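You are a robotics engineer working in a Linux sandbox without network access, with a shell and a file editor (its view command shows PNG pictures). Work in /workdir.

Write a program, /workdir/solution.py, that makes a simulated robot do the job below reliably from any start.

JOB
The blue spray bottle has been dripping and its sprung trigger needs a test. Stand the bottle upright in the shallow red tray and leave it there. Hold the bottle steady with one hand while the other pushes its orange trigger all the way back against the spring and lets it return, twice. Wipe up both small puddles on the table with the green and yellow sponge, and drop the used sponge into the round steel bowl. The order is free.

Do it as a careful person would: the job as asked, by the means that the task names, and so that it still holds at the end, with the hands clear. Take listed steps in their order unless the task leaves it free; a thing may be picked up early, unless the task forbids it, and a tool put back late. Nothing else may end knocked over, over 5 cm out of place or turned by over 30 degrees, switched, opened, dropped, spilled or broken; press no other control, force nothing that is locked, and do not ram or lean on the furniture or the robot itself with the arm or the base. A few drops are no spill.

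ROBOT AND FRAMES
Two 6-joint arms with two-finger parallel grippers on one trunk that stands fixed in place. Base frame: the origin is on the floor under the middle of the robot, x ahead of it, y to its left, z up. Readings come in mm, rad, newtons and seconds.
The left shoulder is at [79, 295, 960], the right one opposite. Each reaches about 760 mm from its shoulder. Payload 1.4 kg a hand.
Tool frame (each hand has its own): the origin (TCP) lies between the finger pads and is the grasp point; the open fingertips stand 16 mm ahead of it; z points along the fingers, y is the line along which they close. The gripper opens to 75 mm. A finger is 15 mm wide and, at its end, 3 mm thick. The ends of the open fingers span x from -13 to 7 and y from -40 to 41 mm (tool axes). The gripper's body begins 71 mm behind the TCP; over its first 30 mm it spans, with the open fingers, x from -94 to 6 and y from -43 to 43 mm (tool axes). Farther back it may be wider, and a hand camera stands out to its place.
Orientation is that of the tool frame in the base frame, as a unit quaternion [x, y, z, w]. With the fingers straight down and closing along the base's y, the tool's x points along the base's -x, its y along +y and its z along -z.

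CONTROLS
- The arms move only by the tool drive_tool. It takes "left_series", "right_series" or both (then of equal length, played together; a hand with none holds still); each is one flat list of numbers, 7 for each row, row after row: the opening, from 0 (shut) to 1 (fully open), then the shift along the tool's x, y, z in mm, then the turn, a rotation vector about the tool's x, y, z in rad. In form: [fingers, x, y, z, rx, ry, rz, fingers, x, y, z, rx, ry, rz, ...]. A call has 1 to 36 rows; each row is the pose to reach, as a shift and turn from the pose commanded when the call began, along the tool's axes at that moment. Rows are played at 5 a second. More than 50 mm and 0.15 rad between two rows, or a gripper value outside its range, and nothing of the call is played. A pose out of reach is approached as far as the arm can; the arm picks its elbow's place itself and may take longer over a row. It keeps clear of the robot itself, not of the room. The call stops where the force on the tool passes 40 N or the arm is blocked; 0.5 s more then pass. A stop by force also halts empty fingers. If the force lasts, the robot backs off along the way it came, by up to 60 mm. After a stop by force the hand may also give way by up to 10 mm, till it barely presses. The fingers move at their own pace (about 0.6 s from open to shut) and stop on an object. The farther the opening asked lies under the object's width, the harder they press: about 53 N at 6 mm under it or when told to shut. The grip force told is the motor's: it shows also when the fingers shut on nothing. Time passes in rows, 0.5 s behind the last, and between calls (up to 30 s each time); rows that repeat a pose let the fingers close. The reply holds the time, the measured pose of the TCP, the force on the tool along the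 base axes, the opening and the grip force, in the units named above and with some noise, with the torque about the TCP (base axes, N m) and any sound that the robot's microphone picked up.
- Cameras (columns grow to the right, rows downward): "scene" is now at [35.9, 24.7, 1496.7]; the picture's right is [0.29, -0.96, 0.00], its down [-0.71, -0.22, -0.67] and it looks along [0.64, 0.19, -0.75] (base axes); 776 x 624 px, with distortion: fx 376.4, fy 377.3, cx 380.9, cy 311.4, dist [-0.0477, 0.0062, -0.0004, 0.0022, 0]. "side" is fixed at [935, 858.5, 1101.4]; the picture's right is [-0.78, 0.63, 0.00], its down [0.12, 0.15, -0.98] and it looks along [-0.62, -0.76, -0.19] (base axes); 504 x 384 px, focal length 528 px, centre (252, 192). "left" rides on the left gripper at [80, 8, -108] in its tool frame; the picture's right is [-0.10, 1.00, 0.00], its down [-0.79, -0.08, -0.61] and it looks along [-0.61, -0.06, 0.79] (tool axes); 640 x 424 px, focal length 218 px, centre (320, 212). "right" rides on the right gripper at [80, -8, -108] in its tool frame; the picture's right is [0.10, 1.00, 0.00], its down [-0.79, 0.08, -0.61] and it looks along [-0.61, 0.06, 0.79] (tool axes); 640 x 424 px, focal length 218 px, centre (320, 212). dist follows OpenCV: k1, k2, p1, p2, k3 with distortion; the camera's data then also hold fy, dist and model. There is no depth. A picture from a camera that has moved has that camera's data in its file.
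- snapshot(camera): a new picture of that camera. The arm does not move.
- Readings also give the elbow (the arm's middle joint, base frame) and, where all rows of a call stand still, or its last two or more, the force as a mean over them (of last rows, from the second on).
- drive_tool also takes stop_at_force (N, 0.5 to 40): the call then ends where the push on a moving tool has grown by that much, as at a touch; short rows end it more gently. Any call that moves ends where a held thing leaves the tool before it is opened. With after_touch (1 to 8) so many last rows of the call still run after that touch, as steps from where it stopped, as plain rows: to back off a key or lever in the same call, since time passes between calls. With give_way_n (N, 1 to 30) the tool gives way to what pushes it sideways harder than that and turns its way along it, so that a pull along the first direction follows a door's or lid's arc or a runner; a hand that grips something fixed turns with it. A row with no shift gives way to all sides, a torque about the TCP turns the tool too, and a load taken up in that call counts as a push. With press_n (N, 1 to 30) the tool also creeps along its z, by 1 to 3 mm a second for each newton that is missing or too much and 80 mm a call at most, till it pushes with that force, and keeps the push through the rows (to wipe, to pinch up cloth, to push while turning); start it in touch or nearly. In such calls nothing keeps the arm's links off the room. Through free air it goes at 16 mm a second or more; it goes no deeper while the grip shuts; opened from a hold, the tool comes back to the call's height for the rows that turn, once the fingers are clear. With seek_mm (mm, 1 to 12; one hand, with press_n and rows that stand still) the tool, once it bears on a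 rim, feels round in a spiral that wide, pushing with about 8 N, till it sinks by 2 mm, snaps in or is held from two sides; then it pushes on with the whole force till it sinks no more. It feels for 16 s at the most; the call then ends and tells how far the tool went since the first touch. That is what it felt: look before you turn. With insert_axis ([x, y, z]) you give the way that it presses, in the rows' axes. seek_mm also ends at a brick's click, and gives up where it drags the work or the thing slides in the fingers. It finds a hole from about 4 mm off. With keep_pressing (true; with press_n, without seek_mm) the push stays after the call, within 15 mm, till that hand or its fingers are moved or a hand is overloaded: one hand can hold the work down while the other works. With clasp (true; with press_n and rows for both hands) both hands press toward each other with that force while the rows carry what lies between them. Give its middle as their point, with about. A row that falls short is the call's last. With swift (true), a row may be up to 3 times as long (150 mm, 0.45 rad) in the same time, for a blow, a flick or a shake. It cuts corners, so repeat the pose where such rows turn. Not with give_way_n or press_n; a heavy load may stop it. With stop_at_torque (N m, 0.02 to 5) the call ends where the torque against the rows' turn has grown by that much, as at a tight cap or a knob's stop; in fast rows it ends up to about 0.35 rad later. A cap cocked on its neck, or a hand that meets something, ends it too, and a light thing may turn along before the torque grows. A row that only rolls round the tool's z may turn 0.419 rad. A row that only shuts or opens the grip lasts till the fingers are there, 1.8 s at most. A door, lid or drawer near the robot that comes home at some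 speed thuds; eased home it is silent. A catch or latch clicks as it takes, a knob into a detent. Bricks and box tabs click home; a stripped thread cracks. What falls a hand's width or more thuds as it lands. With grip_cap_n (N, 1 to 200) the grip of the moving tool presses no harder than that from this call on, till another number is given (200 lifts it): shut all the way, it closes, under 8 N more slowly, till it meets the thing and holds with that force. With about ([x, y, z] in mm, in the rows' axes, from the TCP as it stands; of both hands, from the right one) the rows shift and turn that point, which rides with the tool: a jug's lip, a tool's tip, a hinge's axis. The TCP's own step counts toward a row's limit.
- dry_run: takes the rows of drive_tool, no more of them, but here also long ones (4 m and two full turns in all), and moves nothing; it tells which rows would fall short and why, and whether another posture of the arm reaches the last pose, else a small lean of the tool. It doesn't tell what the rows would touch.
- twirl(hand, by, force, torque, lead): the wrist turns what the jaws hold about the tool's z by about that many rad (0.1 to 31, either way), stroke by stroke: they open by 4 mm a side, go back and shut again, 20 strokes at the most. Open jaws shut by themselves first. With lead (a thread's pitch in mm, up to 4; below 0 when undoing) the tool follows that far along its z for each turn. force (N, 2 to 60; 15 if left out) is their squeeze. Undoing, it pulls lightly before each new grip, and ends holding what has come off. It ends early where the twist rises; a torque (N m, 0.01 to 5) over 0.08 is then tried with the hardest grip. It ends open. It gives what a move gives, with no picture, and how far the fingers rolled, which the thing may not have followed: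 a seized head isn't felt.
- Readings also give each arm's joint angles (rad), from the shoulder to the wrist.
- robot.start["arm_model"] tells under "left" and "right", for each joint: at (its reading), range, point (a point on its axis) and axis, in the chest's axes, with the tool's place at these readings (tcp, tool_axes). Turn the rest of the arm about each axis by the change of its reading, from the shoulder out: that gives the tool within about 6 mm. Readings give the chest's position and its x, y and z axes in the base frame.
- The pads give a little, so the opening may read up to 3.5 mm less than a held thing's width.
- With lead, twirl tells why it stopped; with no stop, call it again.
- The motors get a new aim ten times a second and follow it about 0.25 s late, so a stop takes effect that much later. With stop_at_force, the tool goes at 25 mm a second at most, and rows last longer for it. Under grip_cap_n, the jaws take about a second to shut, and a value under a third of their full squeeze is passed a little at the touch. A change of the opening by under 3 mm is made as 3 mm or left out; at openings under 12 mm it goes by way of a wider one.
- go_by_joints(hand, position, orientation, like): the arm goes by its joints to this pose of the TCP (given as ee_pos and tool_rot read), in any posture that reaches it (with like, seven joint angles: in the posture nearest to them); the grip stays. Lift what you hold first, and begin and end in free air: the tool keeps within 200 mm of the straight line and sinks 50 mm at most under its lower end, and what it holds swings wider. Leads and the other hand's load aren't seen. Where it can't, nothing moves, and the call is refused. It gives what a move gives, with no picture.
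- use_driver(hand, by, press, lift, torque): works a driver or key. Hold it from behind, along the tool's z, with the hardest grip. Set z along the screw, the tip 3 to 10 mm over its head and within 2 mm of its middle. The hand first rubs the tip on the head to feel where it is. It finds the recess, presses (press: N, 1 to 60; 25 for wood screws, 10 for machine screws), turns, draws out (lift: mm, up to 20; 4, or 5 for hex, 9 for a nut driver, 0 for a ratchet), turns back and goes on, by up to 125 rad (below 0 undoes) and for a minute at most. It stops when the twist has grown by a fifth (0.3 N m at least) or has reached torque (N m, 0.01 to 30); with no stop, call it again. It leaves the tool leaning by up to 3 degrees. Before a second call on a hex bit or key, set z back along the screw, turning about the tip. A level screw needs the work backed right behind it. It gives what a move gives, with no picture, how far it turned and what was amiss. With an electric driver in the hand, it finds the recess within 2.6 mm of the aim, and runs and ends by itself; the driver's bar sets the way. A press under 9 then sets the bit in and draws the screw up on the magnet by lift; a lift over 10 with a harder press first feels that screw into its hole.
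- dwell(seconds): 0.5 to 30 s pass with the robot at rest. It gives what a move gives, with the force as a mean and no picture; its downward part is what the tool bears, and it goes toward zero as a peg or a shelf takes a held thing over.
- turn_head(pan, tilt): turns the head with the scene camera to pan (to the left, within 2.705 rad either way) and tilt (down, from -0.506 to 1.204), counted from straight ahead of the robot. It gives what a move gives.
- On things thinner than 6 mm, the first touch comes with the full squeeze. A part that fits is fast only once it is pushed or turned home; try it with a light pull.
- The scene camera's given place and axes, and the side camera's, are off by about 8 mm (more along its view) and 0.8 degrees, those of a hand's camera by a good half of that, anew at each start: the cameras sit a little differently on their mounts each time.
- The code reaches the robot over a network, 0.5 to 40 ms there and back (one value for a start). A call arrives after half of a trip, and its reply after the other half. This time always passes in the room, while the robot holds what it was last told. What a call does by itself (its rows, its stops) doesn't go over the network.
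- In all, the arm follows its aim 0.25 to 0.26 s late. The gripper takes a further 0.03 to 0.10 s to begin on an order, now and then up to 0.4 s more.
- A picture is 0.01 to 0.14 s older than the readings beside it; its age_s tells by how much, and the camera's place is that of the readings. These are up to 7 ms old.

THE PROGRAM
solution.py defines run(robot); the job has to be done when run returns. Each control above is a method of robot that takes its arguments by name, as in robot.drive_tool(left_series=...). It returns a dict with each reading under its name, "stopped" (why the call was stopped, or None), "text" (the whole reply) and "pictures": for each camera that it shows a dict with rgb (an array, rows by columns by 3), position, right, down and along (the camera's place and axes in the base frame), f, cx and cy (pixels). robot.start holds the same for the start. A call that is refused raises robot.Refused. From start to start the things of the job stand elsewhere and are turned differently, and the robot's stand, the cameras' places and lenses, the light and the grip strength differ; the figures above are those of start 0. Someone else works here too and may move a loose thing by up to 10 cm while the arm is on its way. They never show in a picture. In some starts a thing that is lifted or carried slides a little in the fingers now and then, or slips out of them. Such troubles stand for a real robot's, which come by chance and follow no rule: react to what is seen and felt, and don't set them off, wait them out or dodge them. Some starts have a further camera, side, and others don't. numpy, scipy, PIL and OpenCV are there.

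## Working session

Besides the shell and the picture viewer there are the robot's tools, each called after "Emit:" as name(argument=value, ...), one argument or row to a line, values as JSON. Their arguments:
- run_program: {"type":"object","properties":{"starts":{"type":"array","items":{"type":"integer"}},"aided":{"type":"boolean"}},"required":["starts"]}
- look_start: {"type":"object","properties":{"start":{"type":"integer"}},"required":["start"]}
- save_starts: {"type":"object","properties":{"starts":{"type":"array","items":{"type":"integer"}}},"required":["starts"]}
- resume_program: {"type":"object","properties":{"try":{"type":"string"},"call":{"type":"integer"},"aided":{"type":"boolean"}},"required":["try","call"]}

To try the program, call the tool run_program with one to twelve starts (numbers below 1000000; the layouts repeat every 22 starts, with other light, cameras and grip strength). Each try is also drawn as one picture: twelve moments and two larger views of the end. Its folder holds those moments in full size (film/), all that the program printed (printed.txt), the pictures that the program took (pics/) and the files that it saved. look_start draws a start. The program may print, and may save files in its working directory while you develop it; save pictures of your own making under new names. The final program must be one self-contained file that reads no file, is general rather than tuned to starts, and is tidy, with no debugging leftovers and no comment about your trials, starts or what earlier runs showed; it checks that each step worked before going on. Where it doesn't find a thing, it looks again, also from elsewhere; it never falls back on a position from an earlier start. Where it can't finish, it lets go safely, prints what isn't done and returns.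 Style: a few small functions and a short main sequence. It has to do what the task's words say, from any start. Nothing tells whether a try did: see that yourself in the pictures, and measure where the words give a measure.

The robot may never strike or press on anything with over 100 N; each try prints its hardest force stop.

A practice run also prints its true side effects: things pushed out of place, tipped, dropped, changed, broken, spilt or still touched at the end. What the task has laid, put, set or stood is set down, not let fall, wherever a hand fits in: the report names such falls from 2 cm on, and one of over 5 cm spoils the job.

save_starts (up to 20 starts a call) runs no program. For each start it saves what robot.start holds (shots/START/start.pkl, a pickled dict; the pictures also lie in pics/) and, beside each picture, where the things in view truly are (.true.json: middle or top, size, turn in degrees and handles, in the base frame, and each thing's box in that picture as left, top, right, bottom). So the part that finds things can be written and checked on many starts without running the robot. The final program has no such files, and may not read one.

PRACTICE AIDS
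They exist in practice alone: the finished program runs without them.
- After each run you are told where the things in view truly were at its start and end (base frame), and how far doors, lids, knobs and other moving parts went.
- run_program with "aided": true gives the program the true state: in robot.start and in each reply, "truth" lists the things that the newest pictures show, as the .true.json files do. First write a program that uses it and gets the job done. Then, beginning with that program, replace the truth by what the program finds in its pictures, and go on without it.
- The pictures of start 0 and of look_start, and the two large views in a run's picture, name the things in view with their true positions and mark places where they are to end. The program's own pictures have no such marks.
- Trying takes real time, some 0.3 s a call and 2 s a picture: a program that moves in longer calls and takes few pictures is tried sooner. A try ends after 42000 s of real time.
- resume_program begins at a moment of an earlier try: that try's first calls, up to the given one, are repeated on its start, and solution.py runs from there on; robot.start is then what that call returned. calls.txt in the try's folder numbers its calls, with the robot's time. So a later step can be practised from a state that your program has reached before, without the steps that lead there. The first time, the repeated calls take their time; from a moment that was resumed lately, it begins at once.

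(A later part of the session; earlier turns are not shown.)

View /workdir/v/b.png

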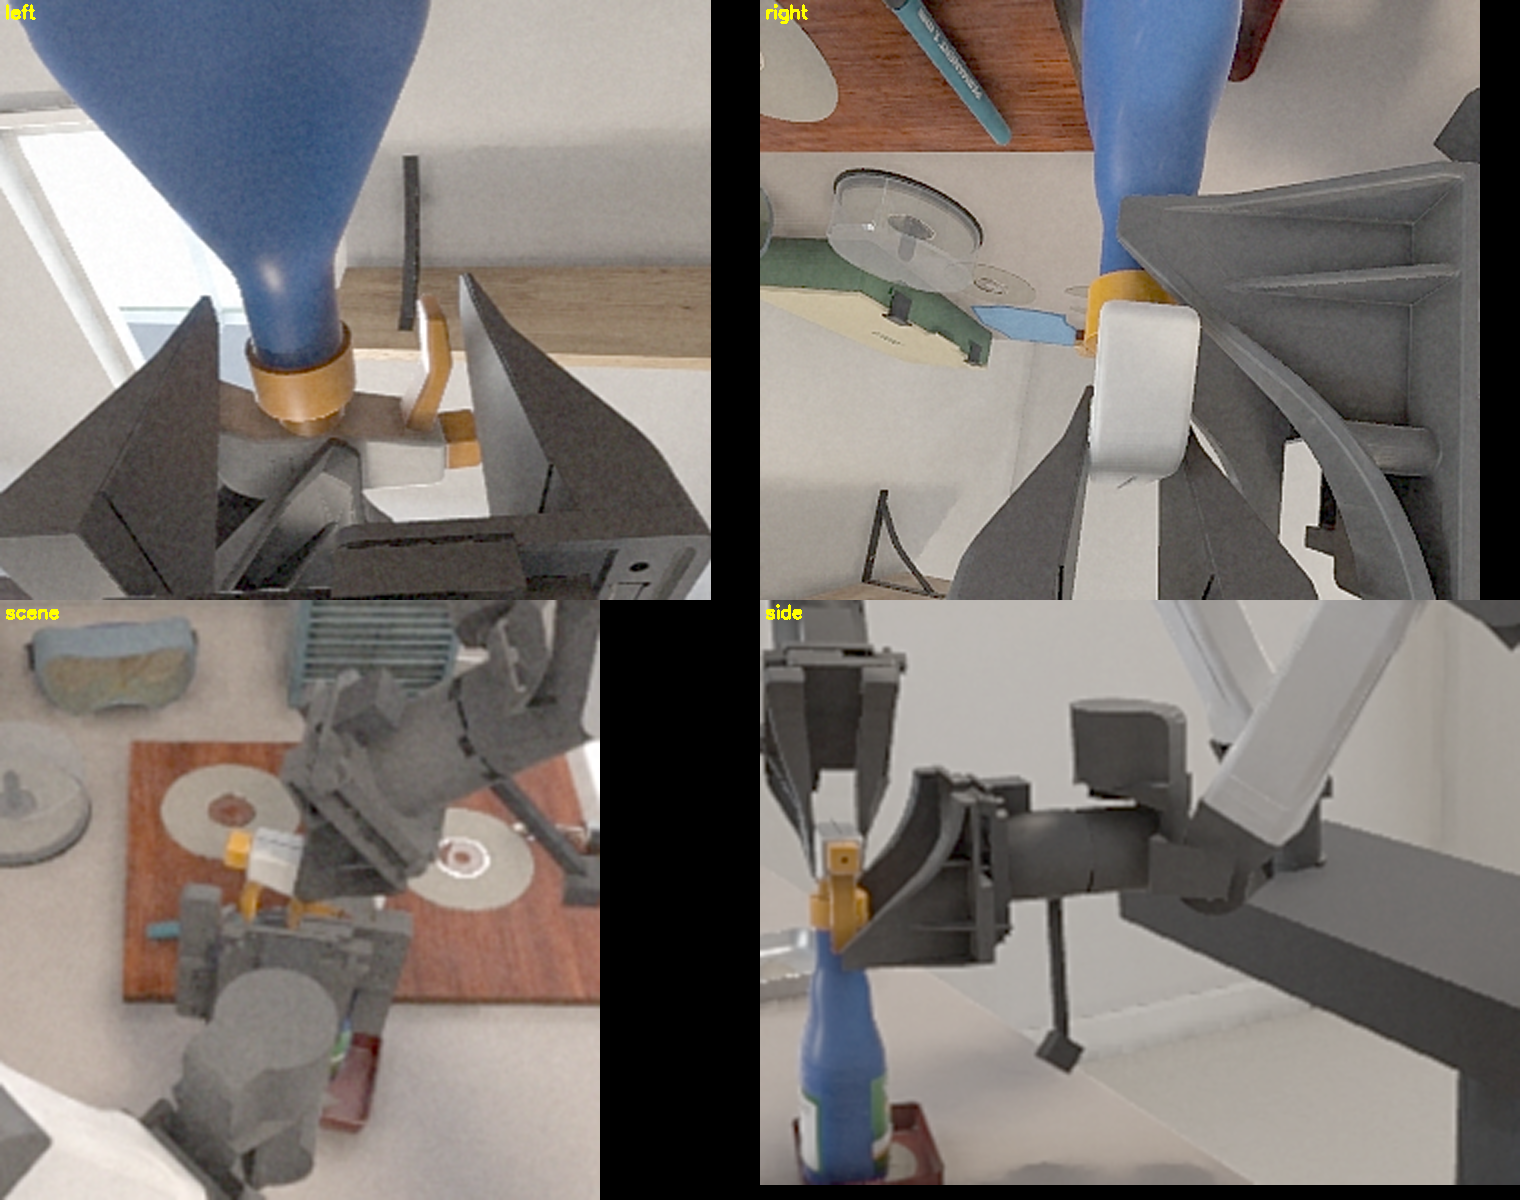

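```bash
cd /workdir && cat mk.sh && wc -l src/*.py && cat src/a_motion.py
```

```text
cd /workdir; (cat src/a_motion.py src/b_vision.py src/c_job.py; echo; echo "SKIP_WIPE = SKIP_BOTTLE = PEEK = False"; for a in "$@"; do echo "$a = True"; done; cat dev.py) > solution.py; python3 -c "import solution"
  244 src/a_motion.py
  323 src/b_vision.py
  513 src/c_job.py
 1080 total
"""Wipe up two puddles, test a spray bottle's trigger and stand the bottle in the red tray.

Lengths are in mm, angles in rad. A pose is a pair (position, rotation matrix) in the base frame.
"""
import itertools
import re
from math import acos, asin, atan2, cos, hypot, pi, sin

import cv2
import numpy as np
from scipy.spatial.transform import Rotation

TABLE = 760.0
X, Y, UP = np.eye(3)


class Trouble(Exception):
    """A step did not work out."""


# ---------------------------------------------------------------- geometry

def rot(vector):
    return cv2.Rodrigues(np.asarray(vector, float))[0]


def rotvec(matrix):
    return Rotation.from_matrix(matrix).as_rotvec()


def flat(heading):
    return np.array([cos(heading), sin(heading), 0.0])


def wrap(angle, period=2 * pi):
    return (angle + period / 2) % period - period / 2


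def tool(heading, lean, roll=0.0):
    """Fingers down, leant toward `heading`; without roll the hand camera is on the near side."""
    return rot(UP * heading) @ rot(Y * (pi - lean)) @ rot(UP * roll)


def chained(first, second):
    """The second pose, given in the frame of the first, in the base frame."""
    return first[0] + first[1] @ second[0], first[1] @ second[1]


def inverse(pose):
    return -pose[1].T @ pose[0], pose[1].T


def raised(pose, height):
    return pose[0] + height * UP, pose[1]


# ---------------------------------------------------------------- arms

SHOULDER, UPPER_ARM, FOREARM, WRIST = 20.0, 264.0, 252.2, 74.0
FOREARM_KINK = 0.240
HAND = np.array([44.0, 0.0, 166.0])
LIMITS = np.array([[-2.5, -1.53, 0.35, -1.53, -1.53, -2.05], [2.5, 2.05, 2.75, 1.53, 1.53, 2.05]])
HAND_BALLS = np.array([[-3, 38, 6, 12], [-3, -38, 6, 12], [-20, 42, -30, 22], [-20, -42, -30, 22],
                       [-45, 0, -95, 55], [80, 0, -108, 32], [-44, 0, -166, 48]], float)
TRUNK_FRONT, TRUNK_TOP = 160.0, 850.0


class Arm:
    """One arm: its kinematics, and moves that work against the give of its soft joints."""

    def __init__(self, robot, readings, hand):
        self.robot, self.readings, self.hand = robot, readings, hand
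        self.base = np.add(readings["chest position"], readings["arm_model"][hand]["point"][0] * (X + Y))
        side = np.sign(self.base[1])
        self.home = np.array([200.0, side * 420, 1015.0]), tool(side * 0.6, 0)
        self.opening, self.taken_at, self.camera_offsets, self.setbacks = 1.0, None, [], []

    def read(self, name):
        return np.array(self.readings[f"{self.hand}_{name}"])

    @property
    def pose(self):
        return self.read("ee_pos"), Rotation.from_quat(self.read("tool_rot")).as_matrix()

    def look(self):
        """A view from the hand's camera, whose place is corrected by all sightings of the open fingers so far."""
        view = View(self.robot.snapshot(camera=self.hand)["pictures"][self.hand])
        if self.read("gripper_width") > 74:
            self.camera_offsets.append(camera_offset(view, self.pose))
        view.place += self.pose[1] @ np.median(self.camera_offsets or [np.zeros(3)], axis=0)
        return view

    def joints(self, pose):
        """Swivel, shoulder, elbow and three wrist angles that give the pose."""
        x, y, z = pose[0] - pose[1] @ HAND - self.base
        swivel = atan2(y, x)
        m = rot(UP * -swivel) @ pose[1]
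        pitch = atan2(m[0, 2], m[2, 2]) % (2 * pi)
        out, z = hypot(x, y) - SHOULDER - WRIST * sin(pitch), z - WRIST * cos(pitch)
        bend = (out ** 2 + z ** 2 - UPPER_ARM ** 2 - FOREARM ** 2) / (2 * UPPER_ARM * FOREARM)
        bend = acos(max(-1.0, min(1.0, bend))) - max(0.0, bend - 1)
        shoulder = atan2(out, z) - atan2(FOREARM * sin(bend), UPPER_ARM + FOREARM * cos(bend))
        elbow = bend + FOREARM_KINK
        return np.array([swivel, shoulder, elbow, pitch - shoulder - elbow,
                         -asin(max(-1.0, min(1.0, m[1, 2]))), atan2(m[1, 0], m[1, 1])])

    def slack(self, *poses):
        """How far the arm stays from its joints' limits and from the trunk in all these poses; below 0: out of reach."""
        angles = np.array([self.joints(pose) for pose in poses])
        least = min((angles - LIMITS[0]).min(), (LIMITS[1] - angles).min())
        return least if least < 0 else min(least, *(gap_to_trunk(self.balls(each)) / 150 for each in angles))

    def chain(self, angles):
        """The elbow, the wrist and the tool's pose at these joint angles."""
        swivel, shoulder, elbow, wrist, bend, roll = angles
        out, pitch = flat(swivel), shoulder + elbow + wrist
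        links = [(SHOULDER, pi / 2), (UPPER_ARM, shoulder), (FOREARM, shoulder + elbow - FOREARM_KINK), (WRIST, pitch)]
        points = self.base + np.cumsum([n * (sin(a) * out + cos(a) * UP) for n, a in links], axis=0)
        turn = rot(UP * swivel) @ rot(Y * pitch) @ rot(X * bend) @ rot(UP * roll)
        return points[1], points[2], (points[3] + turn @ HAND, turn)

    def balls(self, angles):
        """Centres and radii of balls that cover the hand and the forearm."""
        elbow, wrist, (place, turn) = self.chain(angles)
        centres = np.vstack([place + HAND_BALLS[:, :3] @ turn.T, np.linspace(wrist, elbow, 5)])
        return centres, np.r_[HAND_BALLS[:, 3], [45] * 5]

    def outward(self, place):
        """The heading from the arm's base to the place."""
        return atan2(place[1] - self.base[1], place[0] - self.base[0])

    def play(self, poses, **options):
        """Go through the poses, counted from the first."""
        for first in range(0, len(poses) - 1, 36):
            place, turn = poses[first]
            rows = [np.r_[self.opening, turn.T @ (p - place), rotvec(turn.T @ r)] for p, r in poses[first + 1:first + 37]]
            self.readings.update(self.robot.drive_tool(**{f"{self.hand}_series": np.ravel(rows).tolist()}, **options))
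            if self.readings["stopped"]:
                raise Trouble(self.readings["stopped"])
            if any(float(short) > 20 for short in re.findall(r"short by ([\d.]+) mm", self.readings["text"])):
                raise Trouble(f"the {self.hand} arm can't get there")

    def line(self, goal, step=30):
        place, turn = self.pose
        shift, spin = goal[0] - place, rotvec(goal[1] @ turn.T)
        count = int(max(np.linalg.norm(shift) / step, np.linalg.norm(spin) / 0.11)) + 1
        self.play([(place + shift * t, rot(spin * t) @ turn) for t in np.linspace(0, 1, count + 1)])

    def level_way(self, start, goal):
        """Waypoints that keep a carried thing level and turn it about the upright the way the wrist allows."""
        first, last = (self.outward(place) + wrap(atan2(-turn[0, 1], turn[1, 1]) - self.outward(place)) for place, turn in (start, goal))
        rest = rotvec(rot(UP * (first - last)) @ goal[1] @ start[1].T)
        count = int(max(np.linalg.norm(goal[0] - start[0]) / 55, abs(last - first) / 0.35)) + 1
        return [(start[0] + (goal[0] - start[0]) * t, rot(UP * (last - first) * t) @ rot(rest * t) @ start[1])
                for t in np.linspace(0, 1, count + 1)[1:]]

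    def sweep(self, goal):
        """Carry something level to the goal, making up for the arm's droop at each waypoint."""
        for waypoint in self.level_way(self.pose, goal):
            self.line(waypoint, step=20)

    def settle(self, goal, within=2.0, tries=5):
        """Add what is still missing to the command until the readings are at the goal."""
        for _ in range(tries):
            place, turn = self.pose
            if np.linalg.norm(goal[0] - place) < within and np.linalg.norm(rotvec(goal[1] @ turn.T)) < within / 70:
                break
            self.line(goal, step=15)

    def creep(self, goal, step=9):
        """Go straight to the goal in short steps, so that the sticking joints can't pull the hand aside."""
        start = self.pose[0]
        for place in np.linspace(start, goal[0], int(np.linalg.norm(goal[0] - start) / step) + 2)[1:-1]:
            self.settle((place, goal[1]), within=4, tries=2)
        self.settle(goal)

    def lift(self, height):
        """Raise the hand step by step to this height, so that the arm takes a load without swinging aside."""
        place, turn = self.pose
        for _ in range(20):
            if self.pose[0][2] < height - 4:
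                self.line((np.r_[place[:2], min(height, self.pose[0][2] + 16)], turn))

    def set_down(self, goal):
        """Lower the hand over the goal until it sinks no more. Well above the goal it insists longer, as joints stick."""
        heights = [self.pose[0][2]]
        for _ in range(25):
            self.line((np.r_[goal[0][:2], heights[-1] - 8], goal[1]))
            heights.append(self.pose[0][2])
            steps = 3 if heights[-1] < goal[0][2] + 11 else 7
            if len(heights) > steps and heights[-1 - steps] - heights[-1] < 1.2 * steps:
                break
        note("down", np.array(heights) - goal[0][2], self.pose[0] - goal[0])

    def grip(self, opening, **options):
        self.opening = opening
        self.play([self.pose] * 4, **options)
        return float(self.read("gripper_width"))

    def release(self, away):
        """Open the fingers and draw them back by this shift."""
        place, turn = self.pose
        self.taken_at = None
        self.grip(1)
        self.line((place + away * 0.3, turn), step=15)
        self.line((place + away, turn), step=20)

    def travel(self, goal, obstacles):
        """Swing to the goal by the joints, round the obstacles (centres and radii of balls)."""
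        start, end = self.joints(self.pose), self.joints(goal)
        need = np.min([(38, 38, 20)] + [clearance(self.balls(angles), obstacles) for angles in (start, end)], axis=0) - 3
        chance = np.random.default_rng(0)
        for spread in np.linspace(0, 0.9, 400):
            via = np.clip((start + end) / 2 + spread * chance.normal(size=6), LIMITS[0] + 0.05, LIMITS[1] - 0.05)
            path = np.vstack([np.linspace(start, via, 60), np.linspace(via, end, 60)])
            if all((clearance(self.balls(angles), obstacles) > need).all() for angles in path[::4]):
                return self.play(thinned([self.chain(angles)[2] for angles in path]))
        raise Trouble(f"no free way for the {self.hand} arm")


def thinned(poses):
    """As few of the poses as the limits on a row allow."""
    kept = [poses[0]]
    for pose, after in zip(poses[1:], poses[2:]):
        if np.linalg.norm(after[0] - kept[-1][0]) > 42 or np.linalg.norm(rotvec(after[1] @ kept[-1][1].T)) > 0.145:
            kept.append(pose)
    return kept + [poses[-1]]


def gap(balls, others):
    """The least gap between two sets of balls."""
    return (np.linalg.norm(balls[0][:, None] - others[0], axis=2) - balls[1][:, None] - others[1]).min()


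def gap_to_trunk(balls):
    """The least gap to the plate that carries the arms and to the pole that carries the head."""
    (x, y, z), radii = balls[0].T, balls[1]
    plate = np.hypot(np.maximum(x - TRUNK_FRONT, 0), np.maximum(z - TRUNK_TOP, 0))
    return (np.minimum(plate, np.hypot(x, y)) - radii).min() - 10


def clearance(balls, obstacles):
    """The least gaps to the obstacles, to the low things on the table and to the trunk."""
    return np.array([gap(balls, obstacles), (balls[0][:, 2] - balls[1]).min() - TABLE - 70, gap_to_trunk(balls)])
```

```bash
cd /workdir && cat src/b_vision.py
```

```text
# ---------------------------------------------------------------- pictures

def ramp(value, low, high):
    return np.clip((value - low) / (high - low), 0, 1)


def band(value, low, high, edge):
    return ramp(value, low - edge, low + edge) * ramp(value, high + edge, high - edge)


HUES = {"blue": (208, 255, 4, 0.4), "orange": (21, 40, 3, 0.6), "green": (75, 160, 10, 0.25),
        "yellow": (38, 75, 3, 0.42), "red": (-25, 10.5, 2, 0.27)}


def balanced(rgb):
    """The picture with its colour cast taken out: its pale parts get the room's usual, slightly warm tone."""
    logs = np.log(cv2.GaussianBlur(rgb, (0, 0), 1) + 0.01)
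    pale = logs[(np.ptp(logs, axis=2) < 0.5) & (-2 < logs.mean(axis=2)) & (logs.max(axis=2) < -0.05)]
    cast = np.median(pale - pale.mean(axis=1, keepdims=True), axis=0) if len(pale) else 0
    return rgb * np.exp(np.float32([0.05, 0, -0.05]) - cast)


def colour_shares(rgb):
    """For each colour, how much of each pixel has it. At an edge that is half, however blurred."""
    hue, sat, value = cv2.split(cv2.cvtColor(cv2.GaussianBlur(rgb, (0, 0), 0.6), cv2.COLOR_RGB2HSV))
    hue, light, near = (hue + 60) % 360 - 60, value / np.median(value), np.ones((5, 5), np.uint8)
    shares = {"pale": ramp(sat, 0.42, 0.28), "bright": ramp(light, 0.9, 1.5), "tinted": ramp(sat, 0.23, 0.31)}
    shares["dark"] = shares["pale"] * ramp(light, 0.75, 0.55)
    for name, (low, high, edge, least) in HUES.items():
        fits = band(hue, low, high, edge) * ramp(value, 0.05, 0.1)
        strength = fits * sat * value
        core = cv2.dilate(fits * ramp(sat, least - 0.06, least + 0.06), near)
        shares[name] = core * ramp(strength / (cv2.dilate(strength, near) + 1e-3), 0.2, 0.65) * ramp(sat / least, 0.35, 0.7)
    return shares


class View:
    """A picture with its camera, and for each colour how much each pixel speaks for it (-1 to 1)."""

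    COLOURS = ("none", "blue", "label", "orange", "white", "green", "yellow", "red", "lining", "table")

    def __init__(self, picture):
        self.rgb = balanced(picture["rgb"].astype(np.float32) / 255)
        self.place = np.array(picture["position"], float)
        self.axes = np.column_stack([picture["right"], picture["down"], picture["along"]])
        self.focal = np.array([picture["f"], picture.get("fy", picture["f"])])
        self.centre = np.array([picture["cx"], picture["cy"]])
        self.lens = np.array(picture.get("dist", np.zeros(5)), float)
        self.is_a = colour_shares(self.rgb)
        odds = {name: 2 * share - 1 for name, share in self.is_a.items()}
        odds.update(none=0 * odds["red"], lining=self.is_a["red"], white=self.is_a["pale"] - 1 + 0.3 * self.is_a["bright"],
                    label=1.2 * np.maximum(self.is_a["blue"], self.is_a["green"]) - 0.2, table=-self.is_a["tinted"])
        self.odds = np.dstack([odds[name] * (1 - self.is_a["dark"]) for name in self.COLOURS])

    def pixels(self, points):
        local = (points - self.place) @ self.axes
        x, y = np.clip(local[:, :2] / np.maximum(local[:, 2:], 1), -3, 3).T
        k1, k2, p1, p2, k3 = self.lens
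        r2 = x * x + y * y
        scale = 1 + r2 * (k1 + r2 * (k2 + r2 * k3))
        bent = [x * scale + 2 * p1 * x * y + p2 * (r2 + 2 * x * x), y * scale + 2 * p2 * x * y + p1 * (r2 + 2 * y * y)]
        return np.column_stack(bent) * self.focal + self.centre

    def at_height(self, pixels, height):
        """Where the rays through these pixels are this high above the table."""
        plain = (np.array(pixels, float).reshape(-1, 1, 2) - self.centre) / self.focal
        rays = np.insert(cv2.undistortPoints(plain, np.eye(3), self.lens)[:, 0], 2, 1, axis=1) @ self.axes.T
        return self.place + rays * (TABLE + height - self.place[2]) / rays[:, 2:]

    def patches(self, colour, height, least, most):
        """Where the patches of a colour lie if they are this high, for those of a fitting length."""
        _, _, stats, middles = cv2.connectedComponentsWithStats(np.uint8(self.is_a[colour] > 0.5))
        for (_, _, width, depth, area), middle in zip(stats[1:], middles[1:]):
            if area > 60:
                place = self.at_height(middle, height)[0]
                if least < max(width, depth) / self.focal[0] * (place - self.place) @ self.axes[:, 2] < most:
                    yield place

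    def draw(self, shape, pose):
        """The rows, columns and colours of the pixels that the shape covers at the pose."""
        pixels = self.pixels(shape.points @ pose[1].T + pose[0])
        size = np.array(self.rgb.shape[1::-1])
        low = np.clip(pixels.min(axis=0), 0, size - 1).astype(int)
        drawn = np.zeros((np.clip(pixels.max(axis=0) + 2, low + 1, size).astype(int) - low)[::-1], np.uint8)
        corners = np.int32((pixels - low) * 16)
        for i in np.argsort(-np.linalg.norm(shape.middles @ pose[1].T + pose[0] - self.place, axis=1)):
            cv2.fillConvexPoly(drawn, cv2.convexHull(corners[shape.spans[i]]), shape.colours[i], shift=4)
        rows, columns = np.nonzero(drawn)
        return rows + low[1], columns + low[0], drawn[rows, columns]

    def match(self, shape, pose):
        """The sum of what the pixels say for the shape at the pose, and their number."""
        odds = self.odds[self.draw(shape, pose)]
        return float(odds.sum()), len(odds)

    def ignore(self, shape, pose):
        """Let this shape say nothing about what lies behind it."""
        self.odds[self.draw(shape, pose)[:2]] = 0

    def fit(self, shape, guess, doubt, rounds=30):
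        """The pose near the guess at which the shape matches best, and the mean match there.

        `doubt` tells how far the guess may be off: along x, y, z and about x, y, z.
        """
        def posed(change):
            return guess[0] + (change * doubt)[:3], rot((change * doubt)[3:]) @ guess[1]

        stiffness = 0.2 * np.sqrt(self.match(shape, guess)[1] + 1)
        pose = posed(climb(lambda c: self.match(shape, posed(c))[0] - stiffness * c @ c, 6, rounds))
        total, count = self.match(shape, pose)
        return pose, total / max(count, 50)


def climb(merit, size, rounds):
    """The numbers with the highest merit, by a cloud of samples that starts round zero and closes in."""
    chance, mean, spread = np.random.default_rng(0), np.zeros(size), np.eye(size)
    for _ in range(rounds):
        samples = chance.multivariate_normal(mean, spread, 48, method="cholesky")
        best = samples[np.argsort([-merit(sample) for sample in samples])[:10]]
        spread = 0.5 * spread + 0.5 * (best - mean).T @ (best - mean) / len(best)
        mean = best.mean(axis=0)
    return mean


# ---------------------------------------------------------------- the things' shapes

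class Shape:
    """Convex parts, each a colour and the points of its hull."""

    def __init__(self, parts, origin=0.0):
        ends = np.cumsum([len(points) for _, points in parts])
        self.points = np.vstack([points for _, points in parts]) - origin
        self.spans = [slice(start, end) for start, end in zip(np.r_[0, ends], ends)]
        self.middles = np.array([self.points[span].mean(axis=0) for span in self.spans])
        self.colours = [View.COLOURS.index(colour) for colour, _ in parts]


def ovals(*rings):
    """Level ovals, each given by its height and its half axes."""
    return np.array([(a * cos(t), b * sin(t), z) for z, a, b in rings for t in np.arange(16) * pi / 8])


def slab(width, *outline):
    """An outline in x and z with a width along y."""
    return np.array([(x, y, z) for x, z in outline for y in (-width / 2, width / 2)])


def block(length, width, low, high, corner):
    """A block with rounded upright edges."""
    middles = np.array([(1, 1), (-1, 1), (-1, -1), (1, -1)]) * (length / 2 - corner, width / 2 - corner)
    return np.array([np.r_[middle, z] + corner * flat((i + t) * pi / 2)
                     for i, middle in enumerate(middles) for t in (0, 0.5, 1) for z in (low, high)])


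BOTTLE = Shape([
    ("blue", ovals((0, 38, 24), (4, 40.5, 26), (10, 40.5, 26))), ("label", ovals((10, 40.5, 26), (72, 40.5, 26))),
    ("blue", ovals((72, 40.5, 26), (88, 39, 25), (108, 30, 20), (125, 19, 15))),
    ("blue", ovals((125, 19, 15), (138, 12.3, 12.3))), ("blue", ovals((138, 12.3, 12.3), (161, 12.3, 12.3))),
    ("orange", ovals((161, 15.8, 15.8), (181, 15.8, 15.8))), ("orange", ovals((181, 10.3, 10.3), (194, 10.3, 10.3))),
    ("white", slab(23, (-15, 193), (44, 201), (44, 224), (-15, 224))),
    ("white", slab(23, (-39, 186), (-32, 183), (-15, 193), (-15, 224), (-27, 221))),
    ("orange", slab(16, (44, 207), (58, 207), (58, 223), (44, 223))),
    ("orange", slab(13, (34, 200), (39, 200), (46.5, 174), (41.5, 174))),
    ("orange", slab(13, (46.5, 174), (41.5, 174), (37, 156), (42, 156)))], origin=170 * UP)
SPONGE = Shape([("yellow", block(90, 60, -16, 8, 5)), ("green", block(90, 60, 8, 16, 5))])
TRAY = Shape([("table", block(153, 113, 0, 0, 15)), ("red", block(125, 85, 0, 22, 7)), ("lining", block(88, 62, 12, 12.5, 15))])
COLLAR = 170.0


def heading(pose):
    return atan2(pose[1][1, 0], pose[1][0, 0])


def standing(place, yaw, height=0.0):
    return np.array([place[0], place[1], TABLE + height]), rot(UP * yaw)


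def within_reach(place):
    return 230 < place[0] < 700 and abs(place[1]) < 620


# ---------------------------------------------------------------- finding things in the head camera's picture

def find(view, shape, places, rests, good):
    """The pose of a shape that rests on the table, in one of the given ways, near one of the places, or None."""
    def merit(pose):
        return view.match(shape, pose)[0]

    found = []
    for place, rest, yaws in itertools.product(filter(within_reach, places), rests, np.arange(24).reshape(4, 6) * pi / 12):
        guesses = [chained(standing(place + (x, y, 0), yaw), rest) for yaw in yaws for x in (-15, 0, 15) for y in (-15, 0, 15)]
        found.append(view.fit(shape, max(guesses, key=merit), np.array([12, 12, 0, 0, 0, 0.25]), rounds=15))
    return max((pose for pose, quality in found if quality > good), key=merit, default=None)


def find_bottle(view):
    return find(view, BOTTLE, view.patches("blue", 85, 40, 220), [(COLLAR * UP, np.eye(3))], 0.25)


def find_sponge(view):
    face_up = find(view, SPONGE, view.patches("green", 32, 40, 140), [(16 * UP, np.eye(3))], 0.55)
    rests = [(height * UP, rot(X * roll)) for height, roll in ((16, 0), (16, pi), (30, pi / 2))]
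    return face_up or find(view, SPONGE, view.patches("yellow", 25, 40, 140), rests, 0.4)


def find_tray(view, known=None):
    """The tray's pose. A known one is kept unless the picture speaks against it."""
    found = find(view, TRAY, view.patches("red", 12, 40, 200), [(0 * UP, np.eye(3))], 0.13)
    if known is not None and view.match(TRAY, known)[0] > (0.6 * view.match(TRAY, found)[0] if found else -100):
        return known
    return found


CELL = 2.0
GRID = np.dstack(np.meshgrid(np.arange(220, 780, CELL), np.arange(-640, 640, CELL), indexing="ij"))
MIDDLE = (np.abs(GRID[..., 0] - 480) < 100) & (np.abs(GRID[..., 1]) < 330)


def from_above(view, height=0.0):
    """The picture's log colours, laid on the grid at this height above the table."""
    pixels = view.pixels(np.insert(GRID, 2, TABLE + height, axis=2).reshape(-1, 3)).reshape(GRID.shape)
    laid = cv2.remap(view.rgb, pixels.astype(np.float32), None, cv2.INTER_LINEAR)
    return np.log(cv2.GaussianBlur(laid, (0, 0), 1.2) + 0.01)


def slopes(image):
    return cv2.Sobel(image, -1, 0, 1) / 8 + 1j * cv2.Sobel(image, -1, 1, 0) / 8


def rings(view, height, radius):
    """For each grid point, how well the edges in the picture follow a level circle round it."""
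    slope = slopes(from_above(view, height).mean(axis=2))
    edges = slope ** 2 / (np.abs(slope) ** 2 + 0.015 ** 2)
    offsets = (np.arange(-48, 49)[:, None] + 1j * np.arange(-48, 49)) * CELL + 1e-6
    ring = ramp(np.abs(np.abs(offsets) - radius), 6, 3) * (offsets / np.abs(offsets)) ** 2
    return sum(cv2.filter2D(part(edges), -1, part(ring), borderType=cv2.BORDER_CONSTANT)
               for part in (np.real, np.imag)) / np.abs(ring).sum()


def bowl_circles(view):
    """For each grid point, how well the picture shows the rim and the floor of a bowl that stands there."""
    return np.array([rings(view, 62, 84), rings(view, 7, 73)])


def find_bowl(view):
    """The middle of the bowl's foot, or None."""
    score = bowl_circles(view).min(axis=0)
    best = np.unravel_index(score.argmax(), score.shape)
    return np.r_[GRID[best], TABLE] if score[best] > 0.45 else None


def bowl_stands_at(view, place):
    """Whether what shows of the bowl beside the hand fits this place."""
    score = bowl_circles(view).mean(axis=0)[np.linalg.norm(GRID - place[:2], axis=2) < 12].max()
    note("bowl", place, round(score, 2))
    return score > 0.36


def against_table(view):
    """On the grid: how much bluer and how much lighter than the table round it each point is."""
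    laid = from_above(view)
    layers = np.dstack([laid[..., 2] - laid[..., 0], laid.mean(axis=2)])
    smooth = np.abs(slopes(layers[..., 1])) < 0.012
    table = np.median(layers[smooth & MIDDLE], axis=0)
    for leeway in ((0.1, 0.35), (0.04, 0.12), (0.025, 0.07), (0.02, 0.05)):
        plain = np.float32(smooth & (np.abs(layers - table) < leeway).all(axis=2))[..., None]
        table = cv2.GaussianBlur(layers * plain, (0, 0), 14) / (cv2.GaussianBlur(plain, (0, 0), 14)[..., None] + 1e-4)
    return cv2.split(cv2.GaussianBlur(layers - table, (0, 0), 1))


def table_map(view):
    """Masks on the grid: where the table is bare, and where it looks wet (a little bluer and darker)."""
    tint, shade = against_table(view)
    wet = (tint - 0.5 * shade > 0.042) & (0.018 < tint) & (tint < 0.13) & (-0.17 < shade) & (shade < 0.02)
    bare = (np.abs(tint) < 0.03) & (np.abs(slopes(shade)) < 0.012)
    return bare & ~wet, wet


def wet_patches(view):
    """The middle, the area and the share of bare table round it, for each patch that looks wet."""
    bare, wet = table_map(view)
    count, labels = cv2.connectedComponents(cv2.morphologyEx(np.uint8(wet), cv2.MORPH_OPEN, np.ones((3, 3))))
    for patch in (labels == label for label in range(1, count)):
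        away = cv2.distanceTransform(np.uint8(~patch), cv2.DIST_L2, 3) * CELL
        yield np.r_[GRID[patch].mean(axis=0), TABLE], patch.sum() * CELL ** 2, bare[(8 < away) & (away < 16)].mean()


def find_puddles(view):
    """The middles of the two patches most like a small puddle on bare table, or None."""
    rated = [(around - 0.5 * abs(np.log(area / 2600)), middle) for middle, area, around in wet_patches(view)
             if within_reach(middle)]
    best = [middle for rating, middle in sorted(rated, key=lambda pair: -pair[0])[:2] if rating > 0.7]
    return best if len(best) == 2 else None


def still_wet(view, puddles):
    """The middles of what is left of the puddles."""
    return [middle for middle, area, around in wet_patches(view)
            if area > 100 and around > 0.5 and any(np.linalg.norm(middle - puddle) < 60 for puddle in puddles)]


# ---------------------------------------------------------------- hand cameras

FINGER_EDGES = [((7, 39.7, 15), (7, 41.6, 0), Y), ((7, 41.6, 0), (7, 49.5, -25), Y),
                ((-6, 37.5, 14), (-22, 37.5, -10), -Y), ((7, 38, 16), (7, 39, 16), UP)]


def camera_offset(view, pose):
    """How far a hand's camera sits from its given place (tool axes), from the open fingers' outline."""
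    edge = np.vstack([np.linspace(start, end, 8) for start, end, _ in FINGER_EDGES])
    outward = np.repeat([way for _, _, way in FINGER_EDGES], 8, axis=0)
    probes = np.array([(edge + gap * outward) * (1, side, 1) for gap in (1, 3, -1, -2) for side in (1, -1)])
    probes = probes.reshape(-1, 3) @ pose[1].T + pose[0]
    shade = np.log(cv2.GaussianBlur(view.rgb.mean(axis=2), (0, 0), 0.8) + 0.02)

    def contrast(change):
        pixels = view.pixels(probes - pose[1] @ change * 5).astype(np.float32)
        outside, inside = cv2.remap(shade, pixels[None], None, cv2.INTER_LINEAR).reshape(2, -1)
        return np.tanh((outside - inside) / 0.7).sum() - 0.3 * change @ change

    return 5 * climb(contrast, 3, 30)
```

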